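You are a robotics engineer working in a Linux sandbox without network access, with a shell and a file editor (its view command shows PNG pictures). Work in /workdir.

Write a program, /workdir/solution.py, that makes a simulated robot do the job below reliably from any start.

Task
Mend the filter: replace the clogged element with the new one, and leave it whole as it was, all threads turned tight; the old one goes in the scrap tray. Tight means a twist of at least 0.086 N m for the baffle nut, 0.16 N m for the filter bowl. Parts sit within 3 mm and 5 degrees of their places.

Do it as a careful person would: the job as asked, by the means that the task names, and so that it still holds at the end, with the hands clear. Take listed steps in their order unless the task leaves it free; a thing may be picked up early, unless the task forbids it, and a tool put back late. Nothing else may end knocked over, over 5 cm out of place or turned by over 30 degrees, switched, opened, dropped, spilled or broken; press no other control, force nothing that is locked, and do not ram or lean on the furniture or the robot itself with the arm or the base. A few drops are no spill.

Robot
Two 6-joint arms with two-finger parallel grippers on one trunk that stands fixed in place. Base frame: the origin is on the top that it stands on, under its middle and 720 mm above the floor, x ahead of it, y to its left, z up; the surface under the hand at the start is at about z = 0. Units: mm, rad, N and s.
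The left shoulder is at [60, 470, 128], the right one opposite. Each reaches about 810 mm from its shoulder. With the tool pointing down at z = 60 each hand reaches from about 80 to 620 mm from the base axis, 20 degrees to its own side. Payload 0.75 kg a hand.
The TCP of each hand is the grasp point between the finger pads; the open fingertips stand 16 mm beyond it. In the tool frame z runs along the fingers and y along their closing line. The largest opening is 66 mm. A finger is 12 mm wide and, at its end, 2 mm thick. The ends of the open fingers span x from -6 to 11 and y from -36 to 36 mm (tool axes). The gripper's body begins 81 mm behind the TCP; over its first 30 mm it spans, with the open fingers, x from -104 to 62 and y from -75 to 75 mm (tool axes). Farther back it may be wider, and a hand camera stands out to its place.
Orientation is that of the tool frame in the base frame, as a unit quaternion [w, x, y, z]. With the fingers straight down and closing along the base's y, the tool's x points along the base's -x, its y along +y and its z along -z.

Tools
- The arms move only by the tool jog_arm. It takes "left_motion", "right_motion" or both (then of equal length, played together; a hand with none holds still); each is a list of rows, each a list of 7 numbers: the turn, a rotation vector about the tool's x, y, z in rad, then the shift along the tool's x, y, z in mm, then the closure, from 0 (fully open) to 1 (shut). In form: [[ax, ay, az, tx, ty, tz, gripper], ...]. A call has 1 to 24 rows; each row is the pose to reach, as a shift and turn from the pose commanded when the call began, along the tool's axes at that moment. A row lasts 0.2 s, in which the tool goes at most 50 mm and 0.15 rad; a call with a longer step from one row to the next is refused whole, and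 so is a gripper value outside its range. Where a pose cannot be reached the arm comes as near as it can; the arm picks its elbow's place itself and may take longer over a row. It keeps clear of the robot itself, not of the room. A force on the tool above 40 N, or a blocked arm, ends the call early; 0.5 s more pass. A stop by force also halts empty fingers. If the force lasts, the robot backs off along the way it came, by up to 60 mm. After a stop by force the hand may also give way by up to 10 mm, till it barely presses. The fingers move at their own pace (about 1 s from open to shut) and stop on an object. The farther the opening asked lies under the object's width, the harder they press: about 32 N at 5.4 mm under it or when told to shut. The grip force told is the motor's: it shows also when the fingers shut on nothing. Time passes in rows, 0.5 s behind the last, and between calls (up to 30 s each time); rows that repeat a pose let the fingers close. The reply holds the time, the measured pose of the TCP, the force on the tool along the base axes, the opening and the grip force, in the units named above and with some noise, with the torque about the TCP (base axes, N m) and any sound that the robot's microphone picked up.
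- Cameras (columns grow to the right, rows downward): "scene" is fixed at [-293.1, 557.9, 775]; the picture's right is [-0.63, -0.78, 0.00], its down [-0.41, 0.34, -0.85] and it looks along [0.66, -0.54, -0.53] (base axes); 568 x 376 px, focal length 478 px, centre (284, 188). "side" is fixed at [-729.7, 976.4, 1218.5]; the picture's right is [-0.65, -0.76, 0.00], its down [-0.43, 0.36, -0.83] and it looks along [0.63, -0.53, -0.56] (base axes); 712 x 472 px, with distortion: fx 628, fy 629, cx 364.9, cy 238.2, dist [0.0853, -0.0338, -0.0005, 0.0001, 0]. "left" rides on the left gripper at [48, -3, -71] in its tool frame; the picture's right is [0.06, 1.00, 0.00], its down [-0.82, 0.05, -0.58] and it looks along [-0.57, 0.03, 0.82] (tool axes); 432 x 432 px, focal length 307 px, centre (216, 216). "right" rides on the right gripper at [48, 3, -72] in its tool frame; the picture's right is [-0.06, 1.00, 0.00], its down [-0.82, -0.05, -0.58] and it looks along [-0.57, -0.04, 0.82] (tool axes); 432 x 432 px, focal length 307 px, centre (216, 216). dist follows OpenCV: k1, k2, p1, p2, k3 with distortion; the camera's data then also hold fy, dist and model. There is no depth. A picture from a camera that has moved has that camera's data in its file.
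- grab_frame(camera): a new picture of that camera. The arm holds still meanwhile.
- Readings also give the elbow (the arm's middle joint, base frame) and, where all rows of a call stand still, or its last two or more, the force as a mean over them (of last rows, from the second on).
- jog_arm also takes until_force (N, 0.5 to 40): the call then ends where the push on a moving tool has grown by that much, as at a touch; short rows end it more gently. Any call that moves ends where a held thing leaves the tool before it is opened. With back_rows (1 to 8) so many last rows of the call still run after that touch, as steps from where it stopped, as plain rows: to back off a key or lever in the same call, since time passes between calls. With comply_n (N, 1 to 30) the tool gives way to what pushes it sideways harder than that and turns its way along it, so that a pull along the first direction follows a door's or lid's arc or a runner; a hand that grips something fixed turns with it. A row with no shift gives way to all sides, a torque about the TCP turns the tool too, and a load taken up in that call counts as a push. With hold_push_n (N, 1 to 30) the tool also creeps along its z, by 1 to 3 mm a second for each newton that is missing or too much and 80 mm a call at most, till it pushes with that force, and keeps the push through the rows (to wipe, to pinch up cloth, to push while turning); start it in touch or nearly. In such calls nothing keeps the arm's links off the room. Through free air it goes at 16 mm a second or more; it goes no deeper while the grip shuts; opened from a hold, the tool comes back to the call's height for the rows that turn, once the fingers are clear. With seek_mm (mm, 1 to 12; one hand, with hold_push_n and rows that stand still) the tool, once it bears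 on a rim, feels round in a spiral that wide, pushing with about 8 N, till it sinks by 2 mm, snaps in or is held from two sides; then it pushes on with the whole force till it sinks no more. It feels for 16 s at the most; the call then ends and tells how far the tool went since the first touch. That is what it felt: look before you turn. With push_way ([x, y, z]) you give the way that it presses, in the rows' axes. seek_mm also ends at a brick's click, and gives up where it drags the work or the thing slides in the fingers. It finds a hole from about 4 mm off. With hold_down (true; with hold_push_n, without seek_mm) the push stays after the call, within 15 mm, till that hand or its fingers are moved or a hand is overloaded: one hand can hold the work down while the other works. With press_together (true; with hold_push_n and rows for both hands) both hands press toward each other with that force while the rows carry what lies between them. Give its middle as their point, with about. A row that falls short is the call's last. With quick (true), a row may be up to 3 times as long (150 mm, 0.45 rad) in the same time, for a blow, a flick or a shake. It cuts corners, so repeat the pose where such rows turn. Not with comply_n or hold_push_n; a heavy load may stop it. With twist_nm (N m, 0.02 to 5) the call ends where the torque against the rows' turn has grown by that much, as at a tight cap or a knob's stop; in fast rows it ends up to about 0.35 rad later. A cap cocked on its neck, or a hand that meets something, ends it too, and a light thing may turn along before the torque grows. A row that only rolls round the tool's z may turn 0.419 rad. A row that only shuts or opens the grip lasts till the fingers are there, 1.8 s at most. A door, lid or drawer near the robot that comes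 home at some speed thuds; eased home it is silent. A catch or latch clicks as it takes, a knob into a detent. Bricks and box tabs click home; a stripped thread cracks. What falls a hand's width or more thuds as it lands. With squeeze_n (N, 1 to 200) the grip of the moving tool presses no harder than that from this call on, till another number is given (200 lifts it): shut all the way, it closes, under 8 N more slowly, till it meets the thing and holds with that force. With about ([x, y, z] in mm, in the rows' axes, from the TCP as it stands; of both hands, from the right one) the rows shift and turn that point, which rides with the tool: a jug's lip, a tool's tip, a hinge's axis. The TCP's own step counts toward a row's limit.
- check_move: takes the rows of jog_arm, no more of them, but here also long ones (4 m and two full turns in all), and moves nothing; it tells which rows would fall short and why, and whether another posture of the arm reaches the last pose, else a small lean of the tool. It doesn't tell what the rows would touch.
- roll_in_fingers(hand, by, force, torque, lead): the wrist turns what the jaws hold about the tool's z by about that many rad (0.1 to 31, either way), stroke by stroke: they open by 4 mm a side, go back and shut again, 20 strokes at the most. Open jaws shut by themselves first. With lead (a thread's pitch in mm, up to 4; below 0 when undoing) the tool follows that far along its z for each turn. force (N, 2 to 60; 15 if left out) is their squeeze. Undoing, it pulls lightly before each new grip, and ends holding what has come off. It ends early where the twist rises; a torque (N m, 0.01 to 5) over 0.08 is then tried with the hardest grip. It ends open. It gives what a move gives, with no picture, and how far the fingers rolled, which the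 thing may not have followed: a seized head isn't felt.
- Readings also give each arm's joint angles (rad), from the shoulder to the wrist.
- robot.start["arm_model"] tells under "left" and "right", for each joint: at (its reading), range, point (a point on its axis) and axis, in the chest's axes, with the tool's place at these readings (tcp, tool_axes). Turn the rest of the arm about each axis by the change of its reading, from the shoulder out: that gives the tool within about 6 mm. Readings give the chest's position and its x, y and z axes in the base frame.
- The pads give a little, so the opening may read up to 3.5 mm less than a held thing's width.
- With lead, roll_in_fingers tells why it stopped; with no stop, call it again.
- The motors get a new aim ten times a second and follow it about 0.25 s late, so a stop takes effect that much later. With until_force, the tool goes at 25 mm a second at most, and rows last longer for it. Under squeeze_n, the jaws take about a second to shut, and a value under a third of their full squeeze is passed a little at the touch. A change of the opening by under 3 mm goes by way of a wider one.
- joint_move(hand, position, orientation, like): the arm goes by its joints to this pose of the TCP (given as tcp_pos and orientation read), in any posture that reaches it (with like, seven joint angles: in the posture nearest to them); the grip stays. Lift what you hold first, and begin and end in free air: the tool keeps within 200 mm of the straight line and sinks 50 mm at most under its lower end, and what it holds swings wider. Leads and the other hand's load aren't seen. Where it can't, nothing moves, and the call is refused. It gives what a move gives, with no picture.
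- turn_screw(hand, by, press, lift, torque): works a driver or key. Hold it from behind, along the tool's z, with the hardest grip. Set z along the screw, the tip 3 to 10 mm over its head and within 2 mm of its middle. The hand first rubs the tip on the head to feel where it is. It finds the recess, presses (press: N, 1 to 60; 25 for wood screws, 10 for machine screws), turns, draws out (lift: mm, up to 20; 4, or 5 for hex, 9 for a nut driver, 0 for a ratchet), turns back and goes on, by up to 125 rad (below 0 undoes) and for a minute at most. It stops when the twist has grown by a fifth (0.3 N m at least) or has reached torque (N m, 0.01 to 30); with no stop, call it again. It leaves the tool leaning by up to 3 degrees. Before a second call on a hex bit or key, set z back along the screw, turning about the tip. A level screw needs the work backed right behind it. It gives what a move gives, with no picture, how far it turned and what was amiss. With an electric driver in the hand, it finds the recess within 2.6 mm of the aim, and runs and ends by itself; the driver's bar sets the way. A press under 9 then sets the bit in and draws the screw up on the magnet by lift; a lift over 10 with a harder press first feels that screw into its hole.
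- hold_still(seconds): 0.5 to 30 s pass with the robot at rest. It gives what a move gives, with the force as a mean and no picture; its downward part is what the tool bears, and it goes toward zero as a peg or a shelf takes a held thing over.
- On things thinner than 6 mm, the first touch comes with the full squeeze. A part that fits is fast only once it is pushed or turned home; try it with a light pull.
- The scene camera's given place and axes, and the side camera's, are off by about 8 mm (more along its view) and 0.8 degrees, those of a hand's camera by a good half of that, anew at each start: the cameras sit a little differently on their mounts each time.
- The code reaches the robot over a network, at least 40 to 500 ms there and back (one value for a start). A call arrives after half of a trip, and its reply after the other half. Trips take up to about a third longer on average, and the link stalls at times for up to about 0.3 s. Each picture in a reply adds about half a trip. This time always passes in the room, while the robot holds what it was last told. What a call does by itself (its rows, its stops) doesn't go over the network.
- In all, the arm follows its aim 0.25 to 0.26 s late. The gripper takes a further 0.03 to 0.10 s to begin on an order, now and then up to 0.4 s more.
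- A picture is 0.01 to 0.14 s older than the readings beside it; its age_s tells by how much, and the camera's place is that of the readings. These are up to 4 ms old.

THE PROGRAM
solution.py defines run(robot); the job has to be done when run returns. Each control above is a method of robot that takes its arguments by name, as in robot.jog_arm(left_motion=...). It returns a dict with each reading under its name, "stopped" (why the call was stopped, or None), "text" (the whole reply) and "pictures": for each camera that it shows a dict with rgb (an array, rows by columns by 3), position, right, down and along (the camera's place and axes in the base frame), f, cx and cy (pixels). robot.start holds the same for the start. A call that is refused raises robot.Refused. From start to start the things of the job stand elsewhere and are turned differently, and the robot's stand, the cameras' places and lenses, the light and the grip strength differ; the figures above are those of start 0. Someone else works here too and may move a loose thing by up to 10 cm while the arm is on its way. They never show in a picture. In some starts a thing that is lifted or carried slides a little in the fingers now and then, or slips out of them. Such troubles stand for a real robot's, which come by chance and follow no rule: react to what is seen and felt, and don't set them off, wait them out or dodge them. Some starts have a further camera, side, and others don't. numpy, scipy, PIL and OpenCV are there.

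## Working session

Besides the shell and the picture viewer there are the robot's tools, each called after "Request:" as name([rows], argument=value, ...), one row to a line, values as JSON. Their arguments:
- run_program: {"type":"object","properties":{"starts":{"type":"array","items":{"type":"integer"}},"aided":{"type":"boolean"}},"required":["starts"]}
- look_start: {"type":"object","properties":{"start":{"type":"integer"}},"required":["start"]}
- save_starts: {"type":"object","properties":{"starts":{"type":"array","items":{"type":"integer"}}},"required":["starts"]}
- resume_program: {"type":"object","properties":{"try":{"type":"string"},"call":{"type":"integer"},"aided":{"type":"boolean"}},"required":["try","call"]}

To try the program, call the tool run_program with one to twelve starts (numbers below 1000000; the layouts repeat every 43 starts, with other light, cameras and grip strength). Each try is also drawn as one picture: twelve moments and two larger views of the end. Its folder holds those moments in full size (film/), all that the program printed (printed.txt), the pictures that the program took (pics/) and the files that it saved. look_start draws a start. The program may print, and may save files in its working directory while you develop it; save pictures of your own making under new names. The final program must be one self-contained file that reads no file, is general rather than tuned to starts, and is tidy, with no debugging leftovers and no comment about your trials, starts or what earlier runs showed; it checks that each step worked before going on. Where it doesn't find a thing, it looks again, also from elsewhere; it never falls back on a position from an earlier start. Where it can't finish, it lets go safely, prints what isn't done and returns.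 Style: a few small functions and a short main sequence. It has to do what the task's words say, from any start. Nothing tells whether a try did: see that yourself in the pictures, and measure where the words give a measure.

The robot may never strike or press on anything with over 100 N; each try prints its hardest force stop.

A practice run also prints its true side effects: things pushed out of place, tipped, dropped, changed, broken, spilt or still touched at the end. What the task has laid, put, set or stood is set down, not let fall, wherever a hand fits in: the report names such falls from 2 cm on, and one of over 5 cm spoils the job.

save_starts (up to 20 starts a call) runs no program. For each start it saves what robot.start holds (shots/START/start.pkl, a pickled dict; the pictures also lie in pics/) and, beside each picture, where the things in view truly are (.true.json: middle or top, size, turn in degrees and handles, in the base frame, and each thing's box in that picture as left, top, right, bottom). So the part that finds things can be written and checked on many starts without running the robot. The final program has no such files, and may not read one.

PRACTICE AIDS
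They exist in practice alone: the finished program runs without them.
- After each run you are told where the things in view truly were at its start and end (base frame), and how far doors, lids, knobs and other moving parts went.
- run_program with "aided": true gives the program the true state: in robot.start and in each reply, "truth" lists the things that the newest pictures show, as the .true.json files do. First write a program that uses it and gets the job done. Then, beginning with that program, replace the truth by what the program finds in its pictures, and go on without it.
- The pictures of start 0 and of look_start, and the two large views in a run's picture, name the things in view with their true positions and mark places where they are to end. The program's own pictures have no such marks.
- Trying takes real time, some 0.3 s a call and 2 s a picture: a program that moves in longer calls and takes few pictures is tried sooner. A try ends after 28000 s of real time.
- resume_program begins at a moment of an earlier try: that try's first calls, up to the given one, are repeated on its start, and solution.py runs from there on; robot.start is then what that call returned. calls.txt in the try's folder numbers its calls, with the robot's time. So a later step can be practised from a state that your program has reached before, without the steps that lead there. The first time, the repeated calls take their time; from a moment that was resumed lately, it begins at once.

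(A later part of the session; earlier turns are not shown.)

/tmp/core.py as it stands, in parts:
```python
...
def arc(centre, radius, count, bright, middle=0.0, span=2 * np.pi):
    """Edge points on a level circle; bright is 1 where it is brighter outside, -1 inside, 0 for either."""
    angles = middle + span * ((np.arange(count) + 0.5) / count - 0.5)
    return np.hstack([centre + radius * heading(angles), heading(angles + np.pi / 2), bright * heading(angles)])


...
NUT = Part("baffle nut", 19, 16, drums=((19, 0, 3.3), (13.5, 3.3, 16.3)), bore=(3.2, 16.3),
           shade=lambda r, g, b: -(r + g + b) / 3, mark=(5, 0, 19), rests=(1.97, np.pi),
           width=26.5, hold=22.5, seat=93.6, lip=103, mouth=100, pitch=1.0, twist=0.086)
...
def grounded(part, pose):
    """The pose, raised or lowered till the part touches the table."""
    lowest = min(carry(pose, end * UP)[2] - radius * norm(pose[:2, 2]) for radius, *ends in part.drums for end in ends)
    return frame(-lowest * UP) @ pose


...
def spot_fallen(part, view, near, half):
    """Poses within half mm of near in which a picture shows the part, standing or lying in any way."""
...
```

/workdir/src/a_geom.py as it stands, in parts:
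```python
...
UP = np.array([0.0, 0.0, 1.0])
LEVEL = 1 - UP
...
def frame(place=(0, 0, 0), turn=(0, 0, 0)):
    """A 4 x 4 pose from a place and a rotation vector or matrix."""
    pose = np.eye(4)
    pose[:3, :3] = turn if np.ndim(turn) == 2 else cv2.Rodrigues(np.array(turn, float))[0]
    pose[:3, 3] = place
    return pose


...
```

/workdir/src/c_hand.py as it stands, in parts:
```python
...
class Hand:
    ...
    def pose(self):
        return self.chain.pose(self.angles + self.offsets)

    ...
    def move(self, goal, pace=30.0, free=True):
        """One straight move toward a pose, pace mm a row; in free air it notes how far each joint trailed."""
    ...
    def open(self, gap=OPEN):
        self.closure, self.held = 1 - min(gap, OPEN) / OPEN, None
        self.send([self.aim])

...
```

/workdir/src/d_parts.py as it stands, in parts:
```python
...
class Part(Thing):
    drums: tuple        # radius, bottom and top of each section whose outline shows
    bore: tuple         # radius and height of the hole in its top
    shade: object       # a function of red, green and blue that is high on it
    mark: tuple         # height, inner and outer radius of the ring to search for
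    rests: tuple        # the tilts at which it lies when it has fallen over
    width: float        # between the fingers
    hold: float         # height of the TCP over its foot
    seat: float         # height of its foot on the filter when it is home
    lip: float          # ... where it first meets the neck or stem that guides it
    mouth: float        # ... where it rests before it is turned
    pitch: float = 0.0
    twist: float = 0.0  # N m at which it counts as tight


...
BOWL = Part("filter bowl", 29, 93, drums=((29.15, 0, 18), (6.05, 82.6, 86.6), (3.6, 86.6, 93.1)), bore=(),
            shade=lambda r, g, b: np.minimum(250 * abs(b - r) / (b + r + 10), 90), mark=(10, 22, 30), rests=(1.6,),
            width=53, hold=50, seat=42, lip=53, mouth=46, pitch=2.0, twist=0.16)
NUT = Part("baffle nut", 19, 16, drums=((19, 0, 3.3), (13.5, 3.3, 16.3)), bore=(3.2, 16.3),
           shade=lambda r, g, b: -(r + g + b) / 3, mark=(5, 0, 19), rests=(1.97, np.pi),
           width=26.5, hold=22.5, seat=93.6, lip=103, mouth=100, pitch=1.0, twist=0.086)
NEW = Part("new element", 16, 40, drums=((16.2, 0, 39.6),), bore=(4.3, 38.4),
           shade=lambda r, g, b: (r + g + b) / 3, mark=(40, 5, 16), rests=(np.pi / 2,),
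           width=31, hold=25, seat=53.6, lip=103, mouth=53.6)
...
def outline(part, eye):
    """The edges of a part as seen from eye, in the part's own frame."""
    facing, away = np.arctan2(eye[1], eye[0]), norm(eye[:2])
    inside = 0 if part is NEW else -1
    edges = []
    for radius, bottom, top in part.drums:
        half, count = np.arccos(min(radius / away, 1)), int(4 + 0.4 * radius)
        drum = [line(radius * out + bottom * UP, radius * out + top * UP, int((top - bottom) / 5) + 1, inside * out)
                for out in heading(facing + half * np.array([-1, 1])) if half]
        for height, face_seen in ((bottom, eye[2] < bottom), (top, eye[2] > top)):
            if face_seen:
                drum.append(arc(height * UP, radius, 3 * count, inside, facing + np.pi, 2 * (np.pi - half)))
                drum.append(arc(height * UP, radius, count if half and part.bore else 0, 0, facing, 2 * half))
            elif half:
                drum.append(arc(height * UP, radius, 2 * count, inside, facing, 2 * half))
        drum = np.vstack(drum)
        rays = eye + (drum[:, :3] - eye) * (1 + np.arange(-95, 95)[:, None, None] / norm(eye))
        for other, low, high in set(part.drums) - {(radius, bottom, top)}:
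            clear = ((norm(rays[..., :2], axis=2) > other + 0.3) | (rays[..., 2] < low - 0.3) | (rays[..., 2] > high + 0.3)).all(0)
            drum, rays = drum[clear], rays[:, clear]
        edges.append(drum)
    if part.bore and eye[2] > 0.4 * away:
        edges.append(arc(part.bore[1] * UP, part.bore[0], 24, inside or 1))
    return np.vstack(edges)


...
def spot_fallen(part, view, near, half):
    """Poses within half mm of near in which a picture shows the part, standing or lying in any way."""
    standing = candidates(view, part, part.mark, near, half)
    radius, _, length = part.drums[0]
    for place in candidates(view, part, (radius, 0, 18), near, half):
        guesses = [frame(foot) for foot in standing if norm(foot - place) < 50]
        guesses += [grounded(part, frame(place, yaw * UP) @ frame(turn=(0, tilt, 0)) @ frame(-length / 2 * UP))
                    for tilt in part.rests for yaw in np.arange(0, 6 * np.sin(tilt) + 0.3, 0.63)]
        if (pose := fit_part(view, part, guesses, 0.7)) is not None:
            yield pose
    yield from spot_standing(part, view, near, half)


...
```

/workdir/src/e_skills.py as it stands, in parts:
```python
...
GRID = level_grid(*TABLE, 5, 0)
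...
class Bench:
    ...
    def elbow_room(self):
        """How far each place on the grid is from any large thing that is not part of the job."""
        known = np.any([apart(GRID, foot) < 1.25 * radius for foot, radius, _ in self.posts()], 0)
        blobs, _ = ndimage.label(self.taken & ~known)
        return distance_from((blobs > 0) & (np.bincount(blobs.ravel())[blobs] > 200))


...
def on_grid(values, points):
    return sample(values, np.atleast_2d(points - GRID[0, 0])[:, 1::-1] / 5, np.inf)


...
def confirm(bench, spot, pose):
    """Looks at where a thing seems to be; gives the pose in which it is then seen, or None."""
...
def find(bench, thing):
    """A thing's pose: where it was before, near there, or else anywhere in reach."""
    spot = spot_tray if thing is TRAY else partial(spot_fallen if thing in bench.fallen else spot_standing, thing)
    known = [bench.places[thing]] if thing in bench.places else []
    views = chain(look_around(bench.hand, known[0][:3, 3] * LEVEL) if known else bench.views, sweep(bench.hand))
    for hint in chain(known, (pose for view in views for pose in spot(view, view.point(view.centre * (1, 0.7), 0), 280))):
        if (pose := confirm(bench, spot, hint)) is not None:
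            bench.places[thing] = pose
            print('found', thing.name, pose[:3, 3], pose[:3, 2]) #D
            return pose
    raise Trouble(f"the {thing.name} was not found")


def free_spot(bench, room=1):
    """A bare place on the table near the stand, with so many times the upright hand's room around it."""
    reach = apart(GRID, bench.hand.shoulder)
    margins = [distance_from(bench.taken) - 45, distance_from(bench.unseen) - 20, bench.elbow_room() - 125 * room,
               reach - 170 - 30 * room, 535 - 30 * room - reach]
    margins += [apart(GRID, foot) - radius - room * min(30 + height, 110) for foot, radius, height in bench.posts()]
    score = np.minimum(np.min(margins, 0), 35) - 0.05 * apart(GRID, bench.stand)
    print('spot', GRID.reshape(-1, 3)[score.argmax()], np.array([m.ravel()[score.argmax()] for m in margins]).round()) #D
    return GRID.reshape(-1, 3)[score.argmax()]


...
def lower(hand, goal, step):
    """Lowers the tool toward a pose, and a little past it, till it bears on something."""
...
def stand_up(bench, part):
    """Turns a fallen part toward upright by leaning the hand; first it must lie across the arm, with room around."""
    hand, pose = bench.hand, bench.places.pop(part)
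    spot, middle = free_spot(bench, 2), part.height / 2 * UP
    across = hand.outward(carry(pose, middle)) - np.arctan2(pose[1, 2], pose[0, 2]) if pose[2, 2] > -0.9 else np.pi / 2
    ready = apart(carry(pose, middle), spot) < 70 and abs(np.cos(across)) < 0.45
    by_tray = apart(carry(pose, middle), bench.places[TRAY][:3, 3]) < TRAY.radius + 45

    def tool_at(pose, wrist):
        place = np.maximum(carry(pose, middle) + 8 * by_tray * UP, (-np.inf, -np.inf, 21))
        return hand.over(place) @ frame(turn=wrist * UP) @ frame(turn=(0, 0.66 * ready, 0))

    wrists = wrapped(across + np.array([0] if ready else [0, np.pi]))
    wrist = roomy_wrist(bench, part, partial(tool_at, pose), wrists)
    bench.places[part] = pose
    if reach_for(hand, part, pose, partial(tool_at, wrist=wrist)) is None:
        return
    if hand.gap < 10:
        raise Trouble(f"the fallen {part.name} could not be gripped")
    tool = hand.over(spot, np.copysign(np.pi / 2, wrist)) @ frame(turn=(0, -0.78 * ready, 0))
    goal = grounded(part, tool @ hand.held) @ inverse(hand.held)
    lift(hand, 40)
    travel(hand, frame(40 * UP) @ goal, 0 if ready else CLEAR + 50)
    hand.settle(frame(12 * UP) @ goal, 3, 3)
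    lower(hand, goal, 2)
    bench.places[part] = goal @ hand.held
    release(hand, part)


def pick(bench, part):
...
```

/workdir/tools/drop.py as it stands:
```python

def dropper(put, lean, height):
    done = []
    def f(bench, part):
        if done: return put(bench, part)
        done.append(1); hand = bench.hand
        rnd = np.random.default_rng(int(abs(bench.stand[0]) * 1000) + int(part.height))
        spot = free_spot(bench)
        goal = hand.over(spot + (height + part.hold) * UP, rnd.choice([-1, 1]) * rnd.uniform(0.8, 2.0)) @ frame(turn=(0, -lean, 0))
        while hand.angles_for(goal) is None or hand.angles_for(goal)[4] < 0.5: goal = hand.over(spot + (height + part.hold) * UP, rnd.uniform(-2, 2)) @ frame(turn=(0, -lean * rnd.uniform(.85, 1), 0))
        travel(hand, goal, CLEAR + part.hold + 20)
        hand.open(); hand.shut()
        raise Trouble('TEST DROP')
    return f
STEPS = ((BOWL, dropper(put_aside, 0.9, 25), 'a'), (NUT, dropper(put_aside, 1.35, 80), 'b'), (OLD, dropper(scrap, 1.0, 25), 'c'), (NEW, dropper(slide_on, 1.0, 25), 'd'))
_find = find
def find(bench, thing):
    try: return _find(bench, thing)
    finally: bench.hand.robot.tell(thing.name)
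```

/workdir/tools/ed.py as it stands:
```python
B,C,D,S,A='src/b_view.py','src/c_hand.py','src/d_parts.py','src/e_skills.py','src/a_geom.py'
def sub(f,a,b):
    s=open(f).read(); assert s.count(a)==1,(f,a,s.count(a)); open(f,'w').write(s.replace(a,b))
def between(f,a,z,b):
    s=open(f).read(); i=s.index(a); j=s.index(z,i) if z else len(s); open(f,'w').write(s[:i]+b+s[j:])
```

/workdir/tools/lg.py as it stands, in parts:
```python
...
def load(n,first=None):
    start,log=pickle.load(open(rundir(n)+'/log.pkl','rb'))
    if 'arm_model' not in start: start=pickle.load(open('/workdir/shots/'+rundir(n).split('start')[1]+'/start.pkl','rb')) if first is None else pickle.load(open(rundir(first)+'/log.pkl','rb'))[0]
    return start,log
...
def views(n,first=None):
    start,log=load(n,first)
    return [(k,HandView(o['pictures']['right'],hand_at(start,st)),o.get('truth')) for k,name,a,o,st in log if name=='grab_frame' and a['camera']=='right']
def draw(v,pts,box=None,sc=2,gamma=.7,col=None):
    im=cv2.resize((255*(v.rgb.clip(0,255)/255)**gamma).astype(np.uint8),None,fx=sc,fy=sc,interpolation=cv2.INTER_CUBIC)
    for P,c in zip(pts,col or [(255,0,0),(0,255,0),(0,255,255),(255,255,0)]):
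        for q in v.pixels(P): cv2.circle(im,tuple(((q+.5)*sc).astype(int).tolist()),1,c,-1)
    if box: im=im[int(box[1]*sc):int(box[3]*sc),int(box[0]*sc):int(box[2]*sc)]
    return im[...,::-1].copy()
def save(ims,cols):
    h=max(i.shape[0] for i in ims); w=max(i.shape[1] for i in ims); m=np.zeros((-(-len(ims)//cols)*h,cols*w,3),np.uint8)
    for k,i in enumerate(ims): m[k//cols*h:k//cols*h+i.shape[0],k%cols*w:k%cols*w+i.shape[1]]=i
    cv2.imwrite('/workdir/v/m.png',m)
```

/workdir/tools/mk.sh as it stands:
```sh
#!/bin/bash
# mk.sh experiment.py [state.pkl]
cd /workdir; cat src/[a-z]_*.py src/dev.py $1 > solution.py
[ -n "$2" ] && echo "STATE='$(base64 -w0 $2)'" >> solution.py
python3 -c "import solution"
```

```bash
cd /workdir && grep -v '^ *$' runs/031_start44/printed.txt | grep -A22 '^\[294\]' | cut -c1-160; cat tools/maps.py; python3 - <<'E'
import sys; sys.path.insert(0,'tools')
from lg import *
V=[(k,v) for k,v,t in views((31,44)) if 294<k<330]
print([k for k,v in V])
save([draw(v,[],sc=1) for k,v in V[:6]],3)
E
```

```text
[294]    lowered -2.5 -0/6 -0/5 -0/5 -1/4 -0/10 2/22 3/26 [0.5 1.1 0.7] tilt [-0.   0.3] roll -1.565 gap 36.7 F [ 0.6 -2.2 26. ] T [-0.47 -0.23  0.14] lead [ -0
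      fit 302 baffle nut 0.3 [  74.   -290.36   19.31] [51.94  4.93] -0.41
      fit 302 baffle nut 0.46 [ -11.82 -318.42   19.38] [-32.16 -42.29] -0.37
      fit 302 baffle nut 0.57 [ -21.95 -239.19    3.27] [-0.15 -0.  ] 1.0
      fit 302 baffle nut 0.18 [  82.7  -287.17   -0.04] [0.   0.01] 1.0
      fit 302 baffle nut 0.18 [  82.7  -287.17   -0.04] [0.   0.01] 1.0
      fit 302 baffle nut 0.11 [ -24.49 -324.11    0.09] [0. 0.] 1.0
      fit 302 baffle nut 0.04 [  38.43 -288.88    0.12] [-0. -0.] 1.0
      fit 302 baffle nut 0.57 [ -21.95 -239.19    3.27] [-0.15 -0.  ] 1.0
      fit 305 baffle nut 0.57 [ -14.15 -242.28   15.74] [-0.02  0.01] -1.0
      fit 305 baffle nut 0.41 [  82.61 -380.27   21.15] [ 2.42 51.61] -0.43
      fit 305 baffle nut 0.29 [ -32.78 -421.36   22.92] [52.57  9.36] -0.36
      fit 305 baffle nut 0.3 [ 104.51 -233.1    20.27] [-51.17 -15.69] -0.36
      fit 305 baffle nut 0.57 [ -21.08 -239.79    1.1 ] [-0.01  0.08] 1.0
      fit 305 baffle nut 0.12 [  81.46 -389.45    0.54] [-0.    0.01] 1.0
      fit 305 baffle nut 0 [0. 0. 0.] [0. 0.] 1.0
      fit 305 baffle nut 0.12 [ -33.09 -430.8     0.39] [0. 0.] 1.0
      fit 309 baffle nut 0.84 [ -23.   -238.01   18.8 ] [0.05 0.05] -1.0
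      fit 312 baffle nut 0.57 [ -21.99 -238.99    2.27] [-0.07 -0.02] 1.0
      fit 312 baffle nut 0.42 [  76.52 -284.95   19.7 ] [ 51.24 -10.86] -0.41
      fit 312 baffle nut 0.48 [ -13.94 -322.42   20.83] [-14.04  50.89] -0.39
      fit 312 baffle nut 0.21 [  87.32 -283.44   -0.09] [0.   0.01] 1.0
      fit 312 baffle nut 0.21 [  87.32 -283.44   -0.09] [0.   0.01] 1.0
import sys; sys.path.insert(0,'/workdir/tools')
from lg import *
def bench_views(n):
    start,log=load(n)
    V=[v for k,v,t in views(n)][:15]
    h=hand_at(start,log[60][4])
    return h,[v.follow(h) for v in V],start
if __name__=='__main__':
  ims=[]
  for st in (2,3,5,7,10,12,23,40):
    h,V,start=bench_views((17,st))
    print(st,h.chain.points[0],start['chest position'])
    grid=level_grid(*TABLE,5,0)
    n=sum(bare(v,grid) for v in V); s=sum(v.shows(grid) for v in V)
    im=np.dstack([(n>0)*120,255*n/np.maximum(s,1),(s>0)*120]).astype(np.uint8)[::-1,::-1]
    ims.append(cv2.resize(im,None,fx=3,fy=3,interpolation=0))
  save(ims,4); print(start['arm_model']['right']['range'],h.chain.points)
[302, 305, 309, 312, 316, 320, 323, 326, 329]
```

View /workdir/v/m.png

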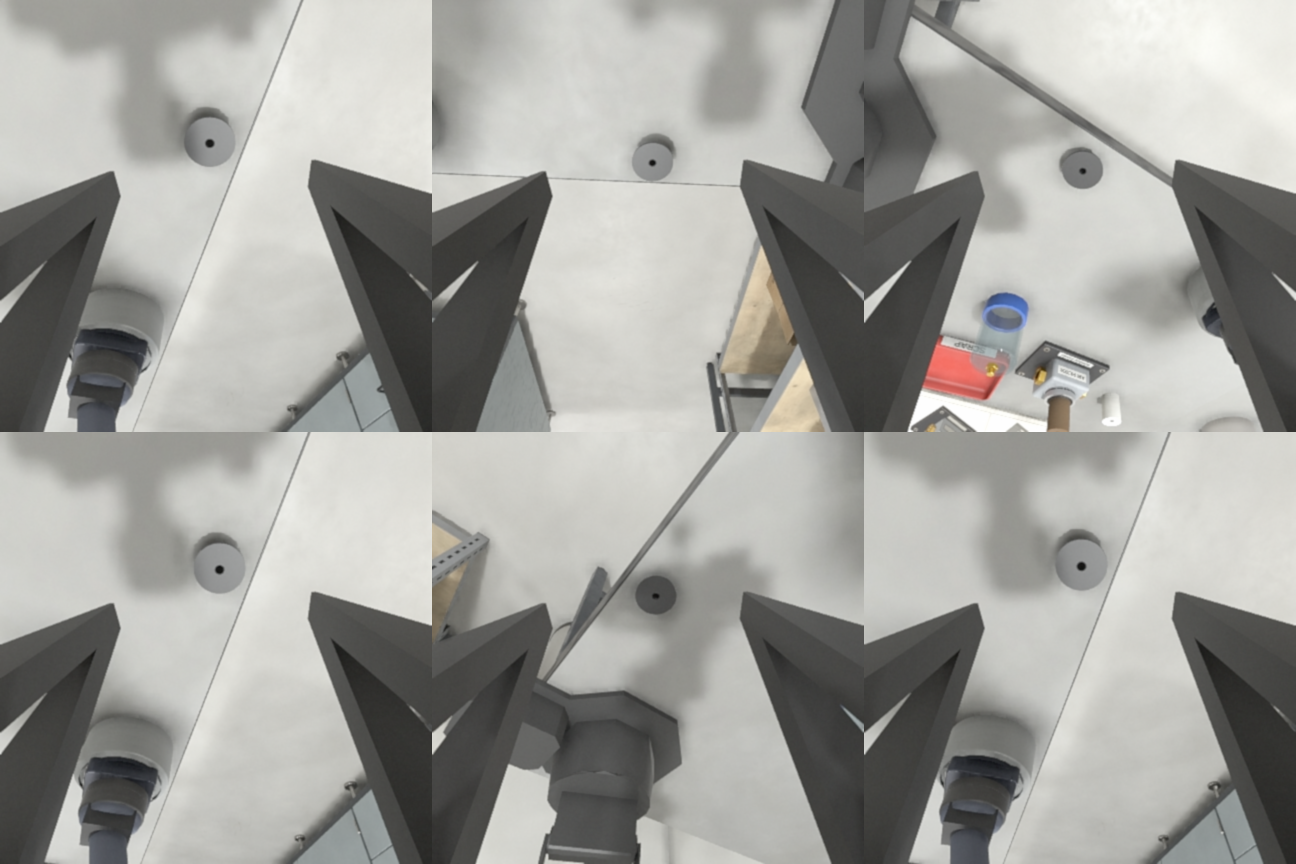

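```bash
cd /workdir && python3 - <<'E'
import sys; sys.path.insert(0,'tools')
from ed import *
sub(D,'''    if part.bore and eye[2] > 0.4 * away:
        edges.append(arc(part.bore[1] * UP, part.bore[0], 24, inside or 1))
''','''    if part.bore and abs(eye[2]) > 0.4 * away:
        edges.append(arc(part.bore[1] * (eye[2] > 0) * UP, part.bore[0], 24, inside or 1))
''')
sub(S,'''               reach - 170 - 30 * room, 535 - 30 * room - reach]
''','''               reach - 170 - 30 * room, 535 - 30 * room - reach, GRID[..., 0] - 30]
''')
sub(S,'''        if (pose := confirm(bench, spot, hint)) is not None:
            bench.places[thing] = pose
''','''        if thing in bench.fallen and not 10 < on_grid(bench.elbow_room(), hint[:3, 3]) < np.inf:
            continue
        if (pose := confirm(bench, spot, hint)) is not None:
            bench.places[thing] = pose
''')
E
python3 - <<'E'
import sys; sys.path.insert(0,'/workdir/tools')
from lg import *
for k,v,t in views((31,44)):
    if k in (302,305,309,316):
        print(k,[p[:3,3] for p in spot_fallen(NUT,v,np.array([-22,-240,0.]),20)])
E
```

```text
      fit 0 baffle nut 0.82 [ -22.17 -239.23   19.43] [0.01 0.01] -1.0
      fit 0 baffle nut 0.57 [ -21.95 -239.14    3.13] [-0.15 -0.  ] 1.0
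302 [array([ -22.17, -239.23,   19.43])]
      fit 0 baffle nut 0.79 [ -20.61 -239.63   18.15] [-0.01 -0.01] -1.0
      fit 0 baffle nut 0.57 [ -21.1  -239.8     1.13] [-0.    0.09] 1.0
305 [array([ -20.61, -239.63,   18.15])]
      fit 0 baffle nut 0.88 [ -22.63 -237.67   18.11] [0.03 0.03] -1.0
      fit 0 baffle nut 0.46 [ -19.13 -239.68    0.67] [-0.02  0.01] 1.0
309 [array([ -22.63, -237.67,   18.11])]
      fit 0 baffle nut 0.96 [ -22.11 -239.3    15.66] [0.03 0.03] -1.0
      fit 0 baffle nut 0.72 [ -20.13 -241.94    4.12] [-0.02  0.05] 1.0
316 [array([ -22.11, -239.3 ,   15.66]), array([ -20.13, -241.94,    4.12])]
```

```bash
cd /workdir && sed -e "s/^STEPS = .*/STEPS = ((BOWL, put_aside, 'a'), (NUT, dropper(put_aside, 1.2, 80), 'b'))/" tools/drop.py > tools/drop2.py && tools/mk.sh tools/drop2.py
```

```text
(no output)
```

Request:
run_program(starts=[44,45,46,47], aided=true)

```text
start 44: the program ran to its end; ended at 1205 s after 383 calls; force stops 0; side effects: af baffle on the floor; picture: runs/032_start44/film.png
truly, at the start (base frame, mm): element middle [317.0, 53.0, 20.0], turned -35.0 degrees; baffle nut middle [283.0, -70.0, 102.0], turned -90.0 degrees; filter bowl middle [283.0, -70.0, 89.0], turned -90.0 degrees; clogged element middle [283.0, -70.0, 74.0], turned -90.0 degrees; scrap tray top [364.0, -209.0, 4.0], turned -81.0 degrees; scrap tray middle [364.0, -209.0, 10.0], turned -81.0 degrees; aluminium sleeve middle [283.0, 320.0, 21.0], turned -90.0 degrees; leaflet middle [572.0, -166.0, 133.0], turned -85.0 degrees; moulded carrier middle [428.0, 320.0, 24.0], turned -90.0 degrees
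truly, at the end (base frame, mm): element middle [317.0, 53.0, 20.0], turned -35.0 degrees; baffle nut middle [622.0, -1087.0, -712.0], turned 128.0 degrees; filter bowl middle [157.0, -172.0, 47.0], turned 178.0 degrees; clogged element middle [283.0, -70.0, 74.0], turned -90.0 degrees; scrap tray top [364.0, -209.0, 4.0], turned -81.0 degrees; finished rotor middle [318.0, 490.0, 95.0], turned -90.0 degrees; steel hub middle [458.0, 571.0, 28.0], turned -90.0 degrees; aluminium sleeve middle [283.0, 320.0, 21.0], turned -90.0 degrees; moulded carrier middle [428.0, 320.0, 24.0], turned -90.0 degrees; leaflet middle [631.0, 530.0, 133.0], turned -90.0 degrees; yellow tray middle [308.0, 680.0, 10.0], turned -90.0 degrees; scrap tray middle [364.0, -209.0, 10.0], turned -81.0 degrees

start 45: the program ran to its end; ended at 379 s after 215 calls; force stops 0; side effects: none; picture: runs/032_start45/film.png
truly, at the start (base frame, mm): element middle [297.0, 61.0, 20.0], turned -74.0 degrees; baffle nut middle [283.0, -70.0, 102.0], turned -90.0 degrees; filter bowl middle [283.0, -70.0, 89.0], turned -90.0 degrees; clogged element middle [283.0, -70.0, 74.0], turned -90.0 degrees; scrap tray top [274.0, -204.0, 4.0], turned -2.0 degrees; scrap tray middle [274.0, -204.0, 10.0], turned -2.0 degrees; leaflet middle [532.0, 14.0, 133.0], turned -78.0 degrees; aluminium sleeve middle [283.0, 320.0, 21.0], turned -90.0 degrees; moulded carrier middle [428.0, 320.0, 24.0], turned -90.0 degrees
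truly, at the end (base frame, mm): element middle [297.0, 61.0, 20.0], turned -74.0 degrees; baffle nut middle [288.0, -362.0, 8.0], turned -67.0 degrees; filter bowl middle [123.0, -243.0, 47.0], turned -179.0 degrees; clogged element middle [283.0, -70.0, 74.0], turned -90.0 degrees; scrap tray top [274.0, -204.0, 4.0], turned -2.0 degrees; scrap tray middle [274.0, -204.0, 10.0], turned -2.0 degrees; finished rotor middle [318.0, 490.0, 95.0], turned -90.0 degrees; steel hub middle [458.0, 571.0, 28.0], turned -90.0 degrees; aluminium sleeve middle [283.0, 320.0, 21.0], turned -90.0 degrees; moulded carrier middle [428.0, 320.0, 24.0], turned -90.0 degrees; leaflet middle [631.0, 530.0, 133.0], turned -90.0 degrees; yellow tray middle [308.0, 680.0, 10.0], turned -90.0 degrees; leaflet middle [532.0, 14.0, 133.0], turned -78.0 degrees

start 46: the program ran to its end; ended at 2249 s after 1343 calls; force stops 0; side effects: none; picture: runs/032_start46/film.png
truly, at the start (base frame, mm): element middle [198.0, 29.0, 20.0], turned -146.0 degrees; baffle nut middle [283.0, -70.0, 102.0], turned -90.0 degrees; filter bowl middle [283.0, -70.0, 89.0], turned -90.0 degrees; clogged element middle [283.0, -70.0, 74.0], turned -90.0 degrees; scrap tray top [280.0, -283.0, 4.0], turned -160.0 degrees; finished rotor middle [318.0, 490.0, 95.0], turned -90.0 degrees; scrap tray middle [280.0, -283.0, 10.0], turned -160.0 degrees; aluminium sleeve middle [283.0, 320.0, 21.0], turned -90.0 degrees; steel hub middle [458.0, 571.0, 28.0], turned -90.0 degrees; moulded carrier middle [428.0, 320.0, 24.0], turned -90.0 degrees; yellow tray middle [308.0, 680.0, 10.0], turned -90.0 degrees; leaflet middle [536.0, -24.0, 133.0], turned -101.0 degrees; leaflet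 middle [631.0, 530.0, 133.0], turned -90.0 degrees
truly, at the end (base frame, mm): element middle [198.0, 29.0, 20.0], turned -146.0 degrees; baffle nut middle [311.0, -484.0, 8.0], turned 137.0 degrees; filter bowl middle [156.0, -175.0, 47.0], turned 180.0 degrees; clogged element middle [283.0, -70.0, 74.0], turned -90.0 degrees; scrap tray top [280.0, -283.0, 4.0], turned -160.0 degrees; scrap tray middle [280.0, -283.0, 10.0], turned -160.0 degrees; finished rotor middle [318.0, 490.0, 95.0], turned -90.0 degrees; aluminium sleeve middle [283.0, 320.0, 21.0], turned -90.0 degrees; steel hub middle [458.0, 571.0, 28.0], turned -90.0 degrees; moulded carrier middle [428.0, 320.0, 24.0], turned -90.0 degrees; yellow tray middle [308.0, 680.0, 10.0], turned -90.0 degrees; leaflet middle [631.0, 530.0, 133.0], turned -90.0 degrees

start 47: the program ran to its end; ended at 366 s after 209 calls; force stops 0; side effects: none; picture: runs/032_start47/film.png
truly, at the start (base frame, mm): element middle [153.0, -99.0, 20.0], turned 122.0 degrees; baffle nut middle [233.0, -20.0, 102.0], turned -90.0 degrees; filter bowl middle [233.0, -20.0, 89.0], turned -90.0 degrees; clogged element middle [233.0, -20.0, 74.0], turned -90.0 degrees; scrap tray top [278.0, -290.0, 4.0], turned -90.0 degrees; finished rotor middle [268.0, 540.0, 95.0], turned -90.0 degrees; aluminium sleeve middle [233.0, 370.0, 21.0], turned -90.0 degrees; moulded carrier middle [378.0, 370.0, 24.0], turned -90.0 degrees; steel hub middle [408.0, 621.0, 28.0], turned -90.0 degrees; scrap tray middle [278.0, -290.0, 10.0], turned -90.0 degrees; leaflet middle [582.0, 580.0, 133.0], turned -90.0 degrees; yellow tray middle [258.0, 730.0, 10.0], turned -90.0 degrees
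truly, at the end (base frame, mm): element middle [153.0, -99.0, 20.0], turned 122.0 degrees; baffle nut middle [296.0, -451.0, 8.0], turned -89.0 degrees; filter bowl middle [135.0, -224.0, 47.0], turned 173.0 degrees; clogged element middle [233.0, -20.0, 74.0], turned -90.0 degrees; scrap tray top [278.0, -290.0, 4.0], turned -90.0 degrees; scrap tray middle [278.0, -290.0, 10.0], turned -90.0 degrees; finished rotor middle [268.0, 540.0, 95.0], turned -90.0 degrees; aluminium sleeve middle [233.0, 370.0, 21.0], turned -90.0 degrees; moulded carrier middle [378.0, 370.0, 24.0], turned -90.0 degrees; steel hub middle [408.0, 621.0, 28.0], turned -90.0 degrees; leaflet middle [509.0, -137.0, 133.0], turned -97.0 degrees; leaflet middle [582.0, 580.0, 133.0], turned -90.0 degrees; yellow tray middle [258.0, 730.0, 10.0], turned -90.0 degrees
```

```bash
cd /workdir && for s in 45 47 46; do echo == $s; grep -v '^ *$' runs/032_start$s/printed.txt | grep -v 'stops so far' | grep -E 'AGAIN|found|TRUE|picked|STOP|Stopped|EXTRA|spot|wrist|lowered' | sed -n '/TEST DROP/,$p' | cut -c1-190 | head -$([ $s = 46 ] && echo 48 || echo 5); done
```

```text
== 45
AGAIN 165 TEST DROP
      TRUE baffle nut [271.0, -340.0, 8.0] yaw -61.0 tilt 0 [0.0, 16.0]
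found baffle nut [ 274.65 -343.23   -0.68] [-0. -0.  1.]
      TRUE baffle nut [271.0, -340.0, 8.0] yaw -61.0 tilt 0 [0.0, 16.0]
wrist -2.85 [ 0. 14.]
== 47
AGAIN 158 TEST DROP
      TRUE baffle nut [301.0, -409.0, 8.0] yaw -114.0 tilt 0 [0.0, 16.0]
found baffle nut [ 296.14 -412.19   -1.77] [-0.  0.  1.]
      TRUE baffle nut [301.0, -409.0, 8.0] yaw -114.0 tilt 0 [0.0, 16.0]
wrist -2.25 [ 3. 90.]
== 46
AGAIN 163 TEST DROP
      TRUE baffle nut [402.0, -437.0, 8.0] yaw 118.0 tilt 180 [0.0, 16.0]
found baffle nut [ 408.77 -434.36   16.51] [ 0. -0. -1.]
      TRUE baffle nut [402.0, -437.0, 8.0] yaw 118.0 tilt 180 [0.0, 16.0]
spot [ 315. -475.    0.] [ 74.  25.  25.  25. 220. 285. 348. 315. 259. 197. 173.  22. 363.  89.]
wrist -1.57 [ 6. 14.]
[190] picked [1.7 0.6 5. ] tilt [0.1 0.2] roll -1.575 gap 36.1 F [-8.5 -1.7 -0.3] T [ 0.07 -0.24 -0.02] lead [ -1.   3.  -8. -16.   3.   7.]  350.4
[204]    lowered -4.1 -1/4 -0/4 0/4 -1/5 -1/4 0/6 0/11 2/19 3/20 [ 2.1  1.8 -0.8] tilt [0.7 0. ] roll -1.578 gap 35.5 F [ 0.2 -0.2 20.4] T [0.07 0.4  0.02] lead [ -4.  23.   8. -19.  -6.  16
found baffle nut [ 320.01 -472.89   16.28] [ 0. -0. -1.]
      TRUE baffle nut [312.0, -475.0, 8.0] yaw 109.0 tilt 180 [0.0, 16.0]
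spot [ 315. -475.    0.] [ 74.  25.  25.  25. 220. 285. 348. 315. 259. 197. 173.  22. 363.  89.]
wrist 1.57 [294. 286.]
[226] picked [ 1.6 -0.   4.2] tilt [-0.2 35.2] roll 0.689 gap 35.8 F [ 1.5  0.7 -0.4] T [0.   0.06 0.1 ] lead [ -6. -20. -13. -20.  -2.  15.]  406.6
[238]    lowered -3.5 -0/5 -0/4 2/3 1/5 0/4 1/5 1/7 3/13 [ 0.9 -0.2  0.1] tilt [  0.7 -40.5] roll 2.598 gap 35.8 F [-0.9  4.5 13.4] T [-0.18  0.15 -0.18] lead [ -9.  17.  13. -10. -11.  13.]
found baffle nut [ 313.4  -510.32   16.42] [ 0. -0. -1.]
      TRUE baffle nut [306.0, -512.0, 8.0] yaw 100.0 tilt 180 [0.0, 16.0]
spot [ 315. -475.    0.] [ 74.  25.  25.  25. 220. 285. 348. 315. 259. 197. 173.  22. 363.  89.]
wrist 1.57 [294. 286.]
[261] picked [ 1.  -1.3  4.8] tilt [ 4.6 34.6] roll 0.688 gap 35.8 F [ 2.8 -2.7 -0.3] T [0.24 0.1  0.11] lead [ -4. -22.  -6. -13.  -6.  11.]  464.0
[273]    lowered -5.1 -0/3 -0/4 1/4 1/5 0/5 1/5 1/5 2/7 3/14 [ 0.7 -0.7 -0.9] tilt [  0.8 -40.5] roll 2.602 gap 35.8 F [ 0.1  3.9 13.7] T [-0.25  0.19 -0.18] lead [-6. 19.  6. -8. -9.  7.]  
found baffle nut [ 314.86 -507.16   16.73] [ 0. -0. -1.]
      TRUE baffle nut [307.0, -509.0, 8.0] yaw 104.0 tilt 180 [0.0, 16.0]
spot [ 315. -475.    0.] [ 74.  25.  25.  25. 220. 285. 348. 315. 259. 197. 173.  22. 363.  89.]
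wrist 1.57 [294. 286.]
[300] picked [-0.1  0.2  4.5] tilt [ 4.  34.9] roll 0.694 gap 35.8 F [ 6.  -3.6  0. ] T [-0.13 -0.1  -0.1 ] lead [ -9. -22.   3. -16.  -1.   7.]  527.3
[311]    lowered -3.4 0/4 -0/4 1/4 1/4 0/3 0/5 2/12 3/13 [1.2 0.  0.5] tilt [  0.7 -40.4] roll 2.6 gap 35.6 F [-1.3 -0.5 13. ] T [-0.04  0.08 -0.12] lead [ -2.  19.   7. -10.  -8.   6.]  545
found baffle nut [ 313.15 -510.32   16.46] [ 0. -0. -1.]
      TRUE baffle nut [306.0, -512.0, 8.0] yaw 100.0 tilt 180 [0.0, 16.0]
spot [ 315. -475.    0.] [ 74.  25.  25.  25. 220. 285. 348. 315. 259. 197. 173.  22. 363.  89.]
wrist 1.57 [294. 286.]
[334] picked [-0.2  0.4  3.5] tilt [ 4.4 34.8] roll 0.692 gap 35.8 F [ 4.  -2.   0.2] T [-0.06 -0.01 -0.02] lead [ -8. -24.   3. -18.  -3.  10.]  583.8
[346]    lowered -4.5 -0/6 1/5 0/4 0/5 -0/4 0/4 1/4 2/9 4/20 [ 1.8 -0.6 -0.2] tilt [  1.  -40.5] roll 2.606 gap 35.8 F [-2.9  2.4 19.6] T [-0.06  0.16 -0.16] lead [ -8.  21.   8.  -3. -10.  
found baffle nut [ 316.03 -510.75   16.52] [ 0. -0. -1.]
      TRUE baffle nut [308.0, -513.0, 8.0] yaw 106.0 tilt 180 [0.0, 16.0]
spot [ 315. -475.    0.] [ 74.  25.  25.  25. 220. 285. 348. 315. 259. 197. 173.  22. 363.  89.]
wrist 1.57 [294. 286.]
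[371] picked [-0.5  0.2  2.9] tilt [ 4.3 35. ] roll 0.689 gap 34.6 F [-6.5  5.1  0.4] T [-0.23 -0.12 -0.09] lead [ -4.  -3. -13. -15.  -0.  14.]  644.1
[383]    lowered -5.5 0/5 0/5 -0/4 1/4 1/4 1/4 0/4 2/14 3/20 [ 0.7  0.4 -0.6] tilt [  0.7 -40.4] roll 2.599 gap 34.6 F [-4.6  2.  20.5] T [ 0.28  0.36 -0.12] lead [ -8.  22.   9. -14. -14.  
found baffle nut [ 318.89 -513.7    16.52] [ 0. -0. -1.]
      TRUE baffle nut [311.0, -516.0, 8.0] yaw 113.0 tilt 180 [0.0, 16.0]
spot [ 315. -475.    0.] [ 74.  25.  25.  25. 220. 285. 348. 315. 259. 197. 173.  22. 363.  89.]
wrist 1.57 [294. 286.]
[403] picked [0.9 0.8 4.2] tilt [ 4.5 35.2] roll 0.695 gap 35.4 F [ 0.4 -3.2  6.5] T [0.06 0.08 0.15] lead [ -3.   1.   5. -11. -13.   8.]  698.6
[415]    lowered -3.7 0/4 0/4 0/4 0/5 -0/3 -0/7 2/14 3/20 [1.5 0.3 0.1] tilt [  0.6 -40.5] roll 2.597 gap 35.2 F [-6.6  1.  19.7] T [ 0.34  0.12 -0.03] lead [ -8.  18.  12. -14. -15.  17.]  
found baffle nut [ 311.08 -508.32   16.5 ] [ 0. -0. -1.]
      TRUE baffle nut [304.0, -510.0, 8.0] yaw 107.0 tilt 180 [0.0, 16.0]
spot [ 315. -475.    0.] [ 74.  25.  25.  25. 220. 285. 348. 315. 259. 197. 173.  22. 363.  89.]
wrist 1.57 [294. 286.]
```

```bash
cd /workdir && python3 - <<'E'
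import sys; sys.path.insert(0,'tools')
from ed import *
sub(D,"    rests: tuple        # the tilts at which it lies when it has fallen over\n","    lying: float        # its tilt when it has fallen over\n")
sub(D,"rests=(1.6,)","lying=1.6")
sub(D,"rests=(1.97, np.pi)","lying=np.pi")
sub(D,"rests=(np.pi / 2,)","lying=np.pi / 2")
sub(D,'''        guesses += [grounded(part, frame(place, yaw * UP) @ frame(turn=(0, tilt, 0)) @ frame(-length / 2 * UP))
                    for tilt in part.rests for yaw in np.arange(0, 6 * np.sin(tilt) + 0.3, 0.63)]
''','''        guesses += [grounded(part, frame(place, yaw * UP) @ frame(turn=(0, part.lying, 0)) @ frame(-length / 2 * UP))
                    for yaw in np.arange(0, 6 * np.sin(part.lying) + 0.3, 0.63)]
''')
sub(S,'''    lower(hand, goal, 2)
    bench.places[part] = goal @ hand.held
''','''    lower(hand, goal, 2)
    bench.places[part] = pose = goal @ hand.held
    if ready and pose[2, 2] < 0.5:
        hand.move(frame(-part.radius * pose[:3, 2] * LEVEL - 7 * UP) @ hand.pose(), 3, free=False)     # tips it over its rim
''')
E
tools/mk.sh tools/drop2.py
```

```text
(no output)
```

Request:
run_program(starts=[46], aided=true)

```text
start 46: the program ran to its end; ended at 2108 s after 1284 calls; force stops 0; side effects: none; picture: runs/033_start46/film.png
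truly, at the start (base frame, mm): element middle [198.0, 29.0, 20.0], turned -146.0 degrees; baffle nut middle [283.0, -70.0, 102.0], turned -90.0 degrees; filter bowl middle [283.0, -70.0, 89.0], turned -90.0 degrees; clogged element middle [283.0, -70.0, 74.0], turned -90.0 degrees; scrap tray top [280.0, -283.0, 4.0], turned -160.0 degrees; finished rotor middle [318.0, 490.0, 95.0], turned -90.0 degrees; scrap tray middle [280.0, -283.0, 10.0], turned -160.0 degrees; aluminium sleeve middle [283.0, 320.0, 21.0], turned -90.0 degrees; steel hub middle [458.0, 571.0, 28.0], turned -90.0 degrees; moulded carrier middle [428.0, 320.0, 24.0], turned -90.0 degrees; yellow tray middle [308.0, 680.0, 10.0], turned -90.0 degrees; leaflet middle [536.0, -24.0, 133.0], turned -101.0 degrees; leaflet middle [631.0, 530.0, 133.0], turned -90.0 degrees
truly, at the end (base frame, mm): element middle [198.0, 29.0, 20.0], turned -146.0 degrees; baffle nut middle [330.0, -489.0, 8.0], turned -73.0 degrees; filter bowl middle [156.0, -177.0, 47.0], turned 179.0 degrees; clogged element middle [283.0, -70.0, 74.0], turned -90.0 degrees; scrap tray top [280.0, -283.0, 4.0], turned -160.0 degrees; scrap tray middle [280.0, -283.0, 10.0], turned -160.0 degrees; finished rotor middle [318.0, 490.0, 95.0], turned -90.0 degrees; aluminium sleeve middle [283.0, 320.0, 21.0], turned -90.0 degrees; steel hub middle [458.0, 571.0, 28.0], turned -90.0 degrees; moulded carrier middle [428.0, 320.0, 24.0], turned -90.0 degrees; yellow tray middle [308.0, 680.0, 10.0], turned -90.0 degrees; leaflet middle [631.0, 530.0, 133.0], turned -90.0 degrees; leaflet middle [536.0, -24.0, 133.0], turned -101.0 degrees
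```

```bash
cd /workdir; for s in 46; do echo == $s; grep -v '^ *$' runs/033_start$s/printed.txt | grep -v 'stops so far' | grep -E 'AGAIN|found|TRUE|picked|STOP|Stopped|EXTRA|lowered' | sed -n '/TEST DROP/,$p' | cut -c1-190 | head -22; done; python3 - <<'E'
import pickle
st,log=pickle.load(open('/workdir/runs/033_start46/log.pkl','rb'))
for k,name,a,o,s in log:
    if 222<=k<=250:
        t=[(t['centre'],t['tilt']) for t in o.get('truth') or [] if t['name']=='baffle nut']
        print(k,name,o.get('right_tcp_pos'),o.get('right_finger_gap'),o.get('right_ft_force'),t)
E
```

```text
== 46
AGAIN 160 TEST DROP
      TRUE baffle nut [428.0, -407.0, 8.0] yaw 147.0 tilt 180 [0.0, 16.0]
found baffle nut [ 436.24 -402.41   16.07] [ 0. -0. -1.]
      TRUE baffle nut [428.0, -407.0, 8.0] yaw 147.0 tilt 180 [0.0, 16.0]
[187] picked [-0.9  0.2  5.6] tilt [-0.3 -0. ] roll -1.572 gap 35.8 F [ 4.9  1.6 -0.8] T [-0.07 -0.06 -0.01] lead [ -3. -28.   5. -16.  -7.  10.]  345.1
[200]    lowered -5.0 0/4 -0/5 -0/6 -1/6 0/4 1/13 2/19 4/21 [ 1.7  0.4 -0.6] tilt [0.8 0.1] roll -1.572 gap 35.8 F [-3.1 -1.6 20.9] T [ 0.07  0.3  -0.04] lead [ -1.  19.   8. -20.  -4.  15.]
found baffle nut [ 326.71 -474.48   16.44] [ 0. -0. -1.]
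      TRUE baffle nut [319.0, -477.0, 8.0] yaw 136.0 tilt 180 [0.0, 16.0]
[219] picked [ 0.9 -0.3  3.5] tilt [-0.5 34.9] roll 0.705 gap 35.8 F [-2.2  1.4  0.6] T [-0.13 -0.06 -0.05] lead [ -7. -23.  -8. -18.  -1.  14.]  394.9
[231]    lowered -3.6 0/4 1/3 0/4 0/5 0/4 -0/3 1/7 3/14 [ 1.5 -0.1 -0.7] tilt [  1.  -40.3] roll 2.584 gap 35.8 F [-3.8  3.9 13.5] T [ 0.08  0.1  -0.07] lead [-6. 13.  9. -5.  2.  7.]  414.0
found baffle nut [ 332.82 -497.91   16.34] [ 0. -0. -1.]
      TRUE baffle nut [324.0, -501.0, 8.0] yaw 136.0 tilt 180 [0.0, 16.0]
[250] picked [-1.   1.7  4.1] tilt [ 2.2 35.5] roll 0.707 gap 35.4 F [ 1.  -1.9  5.3] T [0.06 0.12 0.21] lead [ -1.  -7.   4. -18.  -9.  16.]  446.8
[262]    lowered -4.7 1/1 1/4 0/4 -0/5 -1/3 -1/4 0/8 2/10 4/17 [ 1.4 -0.2  0.6] tilt [  0.9 -40.4] roll 2.584 gap 35.4 F [-1.8  0.8 16.7] T [-0.12  0.23 -0.2 ] lead [ -1.  18.   9. -10.  -8.
found baffle nut [ 330.87 -496.45   16.77] [ 0. -0. -1.]
      TRUE baffle nut [323.0, -499.0, 8.0] yaw 135.0 tilt 180 [0.0, 16.0]
[285] picked [-0.7  0.9  5.4] tilt [ 2.1 35.3] roll 0.708 gap 35.8 F [ 7.1 -3.5  0.1] T [-0.08 -0.08 -0.1 ] lead [-10. -32.   9. -19.  -1.  11.]  503.0
[297]    lowered -4.4 1/2 0/4 1/4 -1/4 -0/3 0/5 -0/4 2/8 3/16 [ 1.2 -0.5 -0. ] tilt [  0.9 -40.5] roll 2.595 gap 35.8 F [-0.7  0.3 16.2] T [-0.28  0.16 -0.21] lead [-2. 14. 11. -7. -8.  3.] 
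found baffle nut [ 337.21 -504.58   16.47] [ 0. -0. -1.]
      TRUE baffle nut [328.0, -507.0, 8.0] yaw 144.0 tilt 180 [0.0, 16.0]
[322] picked [-0.7  0.8  3.5] tilt [ 3.1 35.2] roll 0.722 gap 35.5 F [ 6.7 -2.9  0. ] T [ 0.14  0.04 -0.01] lead [ -8. -33.   4. -22.  -6.  15.]  560.4
[334]    lowered -3.8 0/4 -1/4 0/4 0/4 0/4 -0/5 1/8 3/10 [ 1.8 -0.7  0.3] tilt [  0.8 -40.4] roll 2.584 gap 35.4 F [-1.6 -2.7  9.8] T [-0.14  0.18 -0.15] lead [ 3. 11. 11. -9. -4. 13.]  579.
222 jog_arm [325.5, -480.4, 38.3] 35.8 [2.6, 0.8, 3.7] [([320.0, -489.0, 31.0], 98)]
223 jog_arm [324.1, -480.7, 37.2] 35.8 [1.3, 0.6, 2.9] [([318.0, -489.0, 30.0], 98)]
224 jog_arm [321.4, -482.2, 35.3] 35.8 [1.6, 0.4, 4.1] [([316.0, -491.0, 29.0], 98)]
225 jog_arm [324.9, -480.2, 34.6] 35.8 [-6.2, -3.5, 2.8] [([319.0, -489.0, 28.0], 98)]
226 jog_arm [323.8, -480.8, 31.8] 35.8 [0.0, 1.3, 3.8] [([318.0, -490.0, 25.0], 98)]
227 jog_arm [323.3, -481.4, 29.4] 35.8 [1.0, 0.4, 4.8] [([317.0, -490.0, 23.0], 98)]
228 jog_arm [323.5, -480.8, 27.5] 35.8 [-0.3, -0.6, 3.6] [([317.0, -490.0, 21.0], 98)]
229 jog_arm [323.7, -481.3, 25.3] 35.8 [1.1, 2.6, 3.1] [([318.0, -490.0, 19.0], 98)]
230 jog_arm [323.9, -481.3, 24.4] 35.8 [2.6, 4.5, 7.1] [([318.0, -490.0, 18.0], 98)]
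231 jog_arm [324.1, -481.7, 24.2] 35.8 [-3.8, 3.9, 13.5] [([318.0, -491.0, 17.0], 98)]
232 jog_arm [329.7, -465.2, 24.0] 35.8 [-7.3, -10.7, 11.4] [([324.0, -474.0, 19.0], 87)]
233 jog_arm [329.9, -464.9, 23.9] 35.8 [-4.5, -2.2, -2.5] [([324.0, -474.0, 19.0], 87)]
234 jog_arm [330.4, -464.9, 23.9] 46.7 [-2.3, -0.1, -3.0] [([324.0, -501.0, 8.0], 180)]
235 jog_arm [333.9, -446.7, 41.0] 46.7 [-1.3, -2.4, -6.5] [([324.0, -501.0, 8.0], 180)]
236 jog_arm [334.1, -446.2, 41.1] 65.7 [-1.4, -1.5, -7.9] [([324.0, -501.0, 8.0], 180)]
237 jog_arm [332.5, -446.7, 164.6] 65.7 [-0.3, -1.9, -7.5] [([324.0, -501.0, 8.0], 180)]
238 jog_arm [284.6, -483.9, 156.3] 65.7 [9.4, 1.3, 3.3] [([324.0, -501.0, 8.0], 180)]
239 jog_arm [284.4, -483.7, 156.2] 65.7 [6.6, 0.6, 2.7] [([324.0, -501.0, 8.0], 180)]
240 grab_frame None None None [([324.0, -501.0, 8.0], 180)]
241 jog_arm [284.1, -483.5, 156.0] 50.7 [6.6, 0.4, 1.4] [([324.0, -501.0, 8.0], 180)]
242 jog_arm [319.0, -513.8, 156.1] 50.7 [-6.1, 5.8, -2.9] [([324.0, -501.0, 8.0], 180)]
243 jog_arm [320.8, -507.5, 42.7] 50.7 [1.3, -2.0, 5.7] [([324.0, -501.0, 8.0], 180)]
244 jog_arm [320.8, -508.8, 42.5] 50.7 [-1.3, 1.9, -4.9] [([324.0, -501.0, 8.0], 180)]
245 jog_arm [320.9, -509.8, 42.5] 50.7 [-0.8, 1.4, -4.1] [([324.0, -501.0, 8.0], 180)]
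246 jog_arm [322.2, -512.3, 43.3] 50.7 [-3.2, 2.8, -3.5] [([324.0, -501.0, 8.0], 180)]
247 jog_arm [322.5, -512.6, 43.4] 50.7 [-2.1, 3.5, -3.3] [([324.0, -501.0, 8.0], 180)]
248 grab_frame None None None [([324.0, -501.0, 8.0], 180)]
249 jog_arm [320.9, -494.7, 21.3] 50.7 [0.9, -2.5, 4.1] [([324.0, -501.0, 8.0], 180)]
250 jog_arm [320.7, -493.1, 21.1] 35.4 [1.0, -1.9, 5.3] [([323.0, -500.0, 8.0], 180)]
```

```bash
cd /workdir && python3 - <<'E'
import sys; sys.path.insert(0,'tools')
from ed import *
sub(S,'''frame(-part.radius * pose[:3, 2] * LEVEL - 7 * UP) @ hand.pose(), 3, free=False)     # tips it over its rim''','''frame(-50 * pose[:3, 2] * LEVEL - 12 * UP) @ hand.pose(), 4, free=False)     # tips it over its rim''')
E
cat >> tools/drop2.py <<'E'
_su = stand_up
def stand_up(bench, part):
    if bench.hand.robot.n > 330: raise SystemError('enough')
    return _su(bench, part)
E
tools/mk.sh tools/drop2.py
```

```text
(no output)
```

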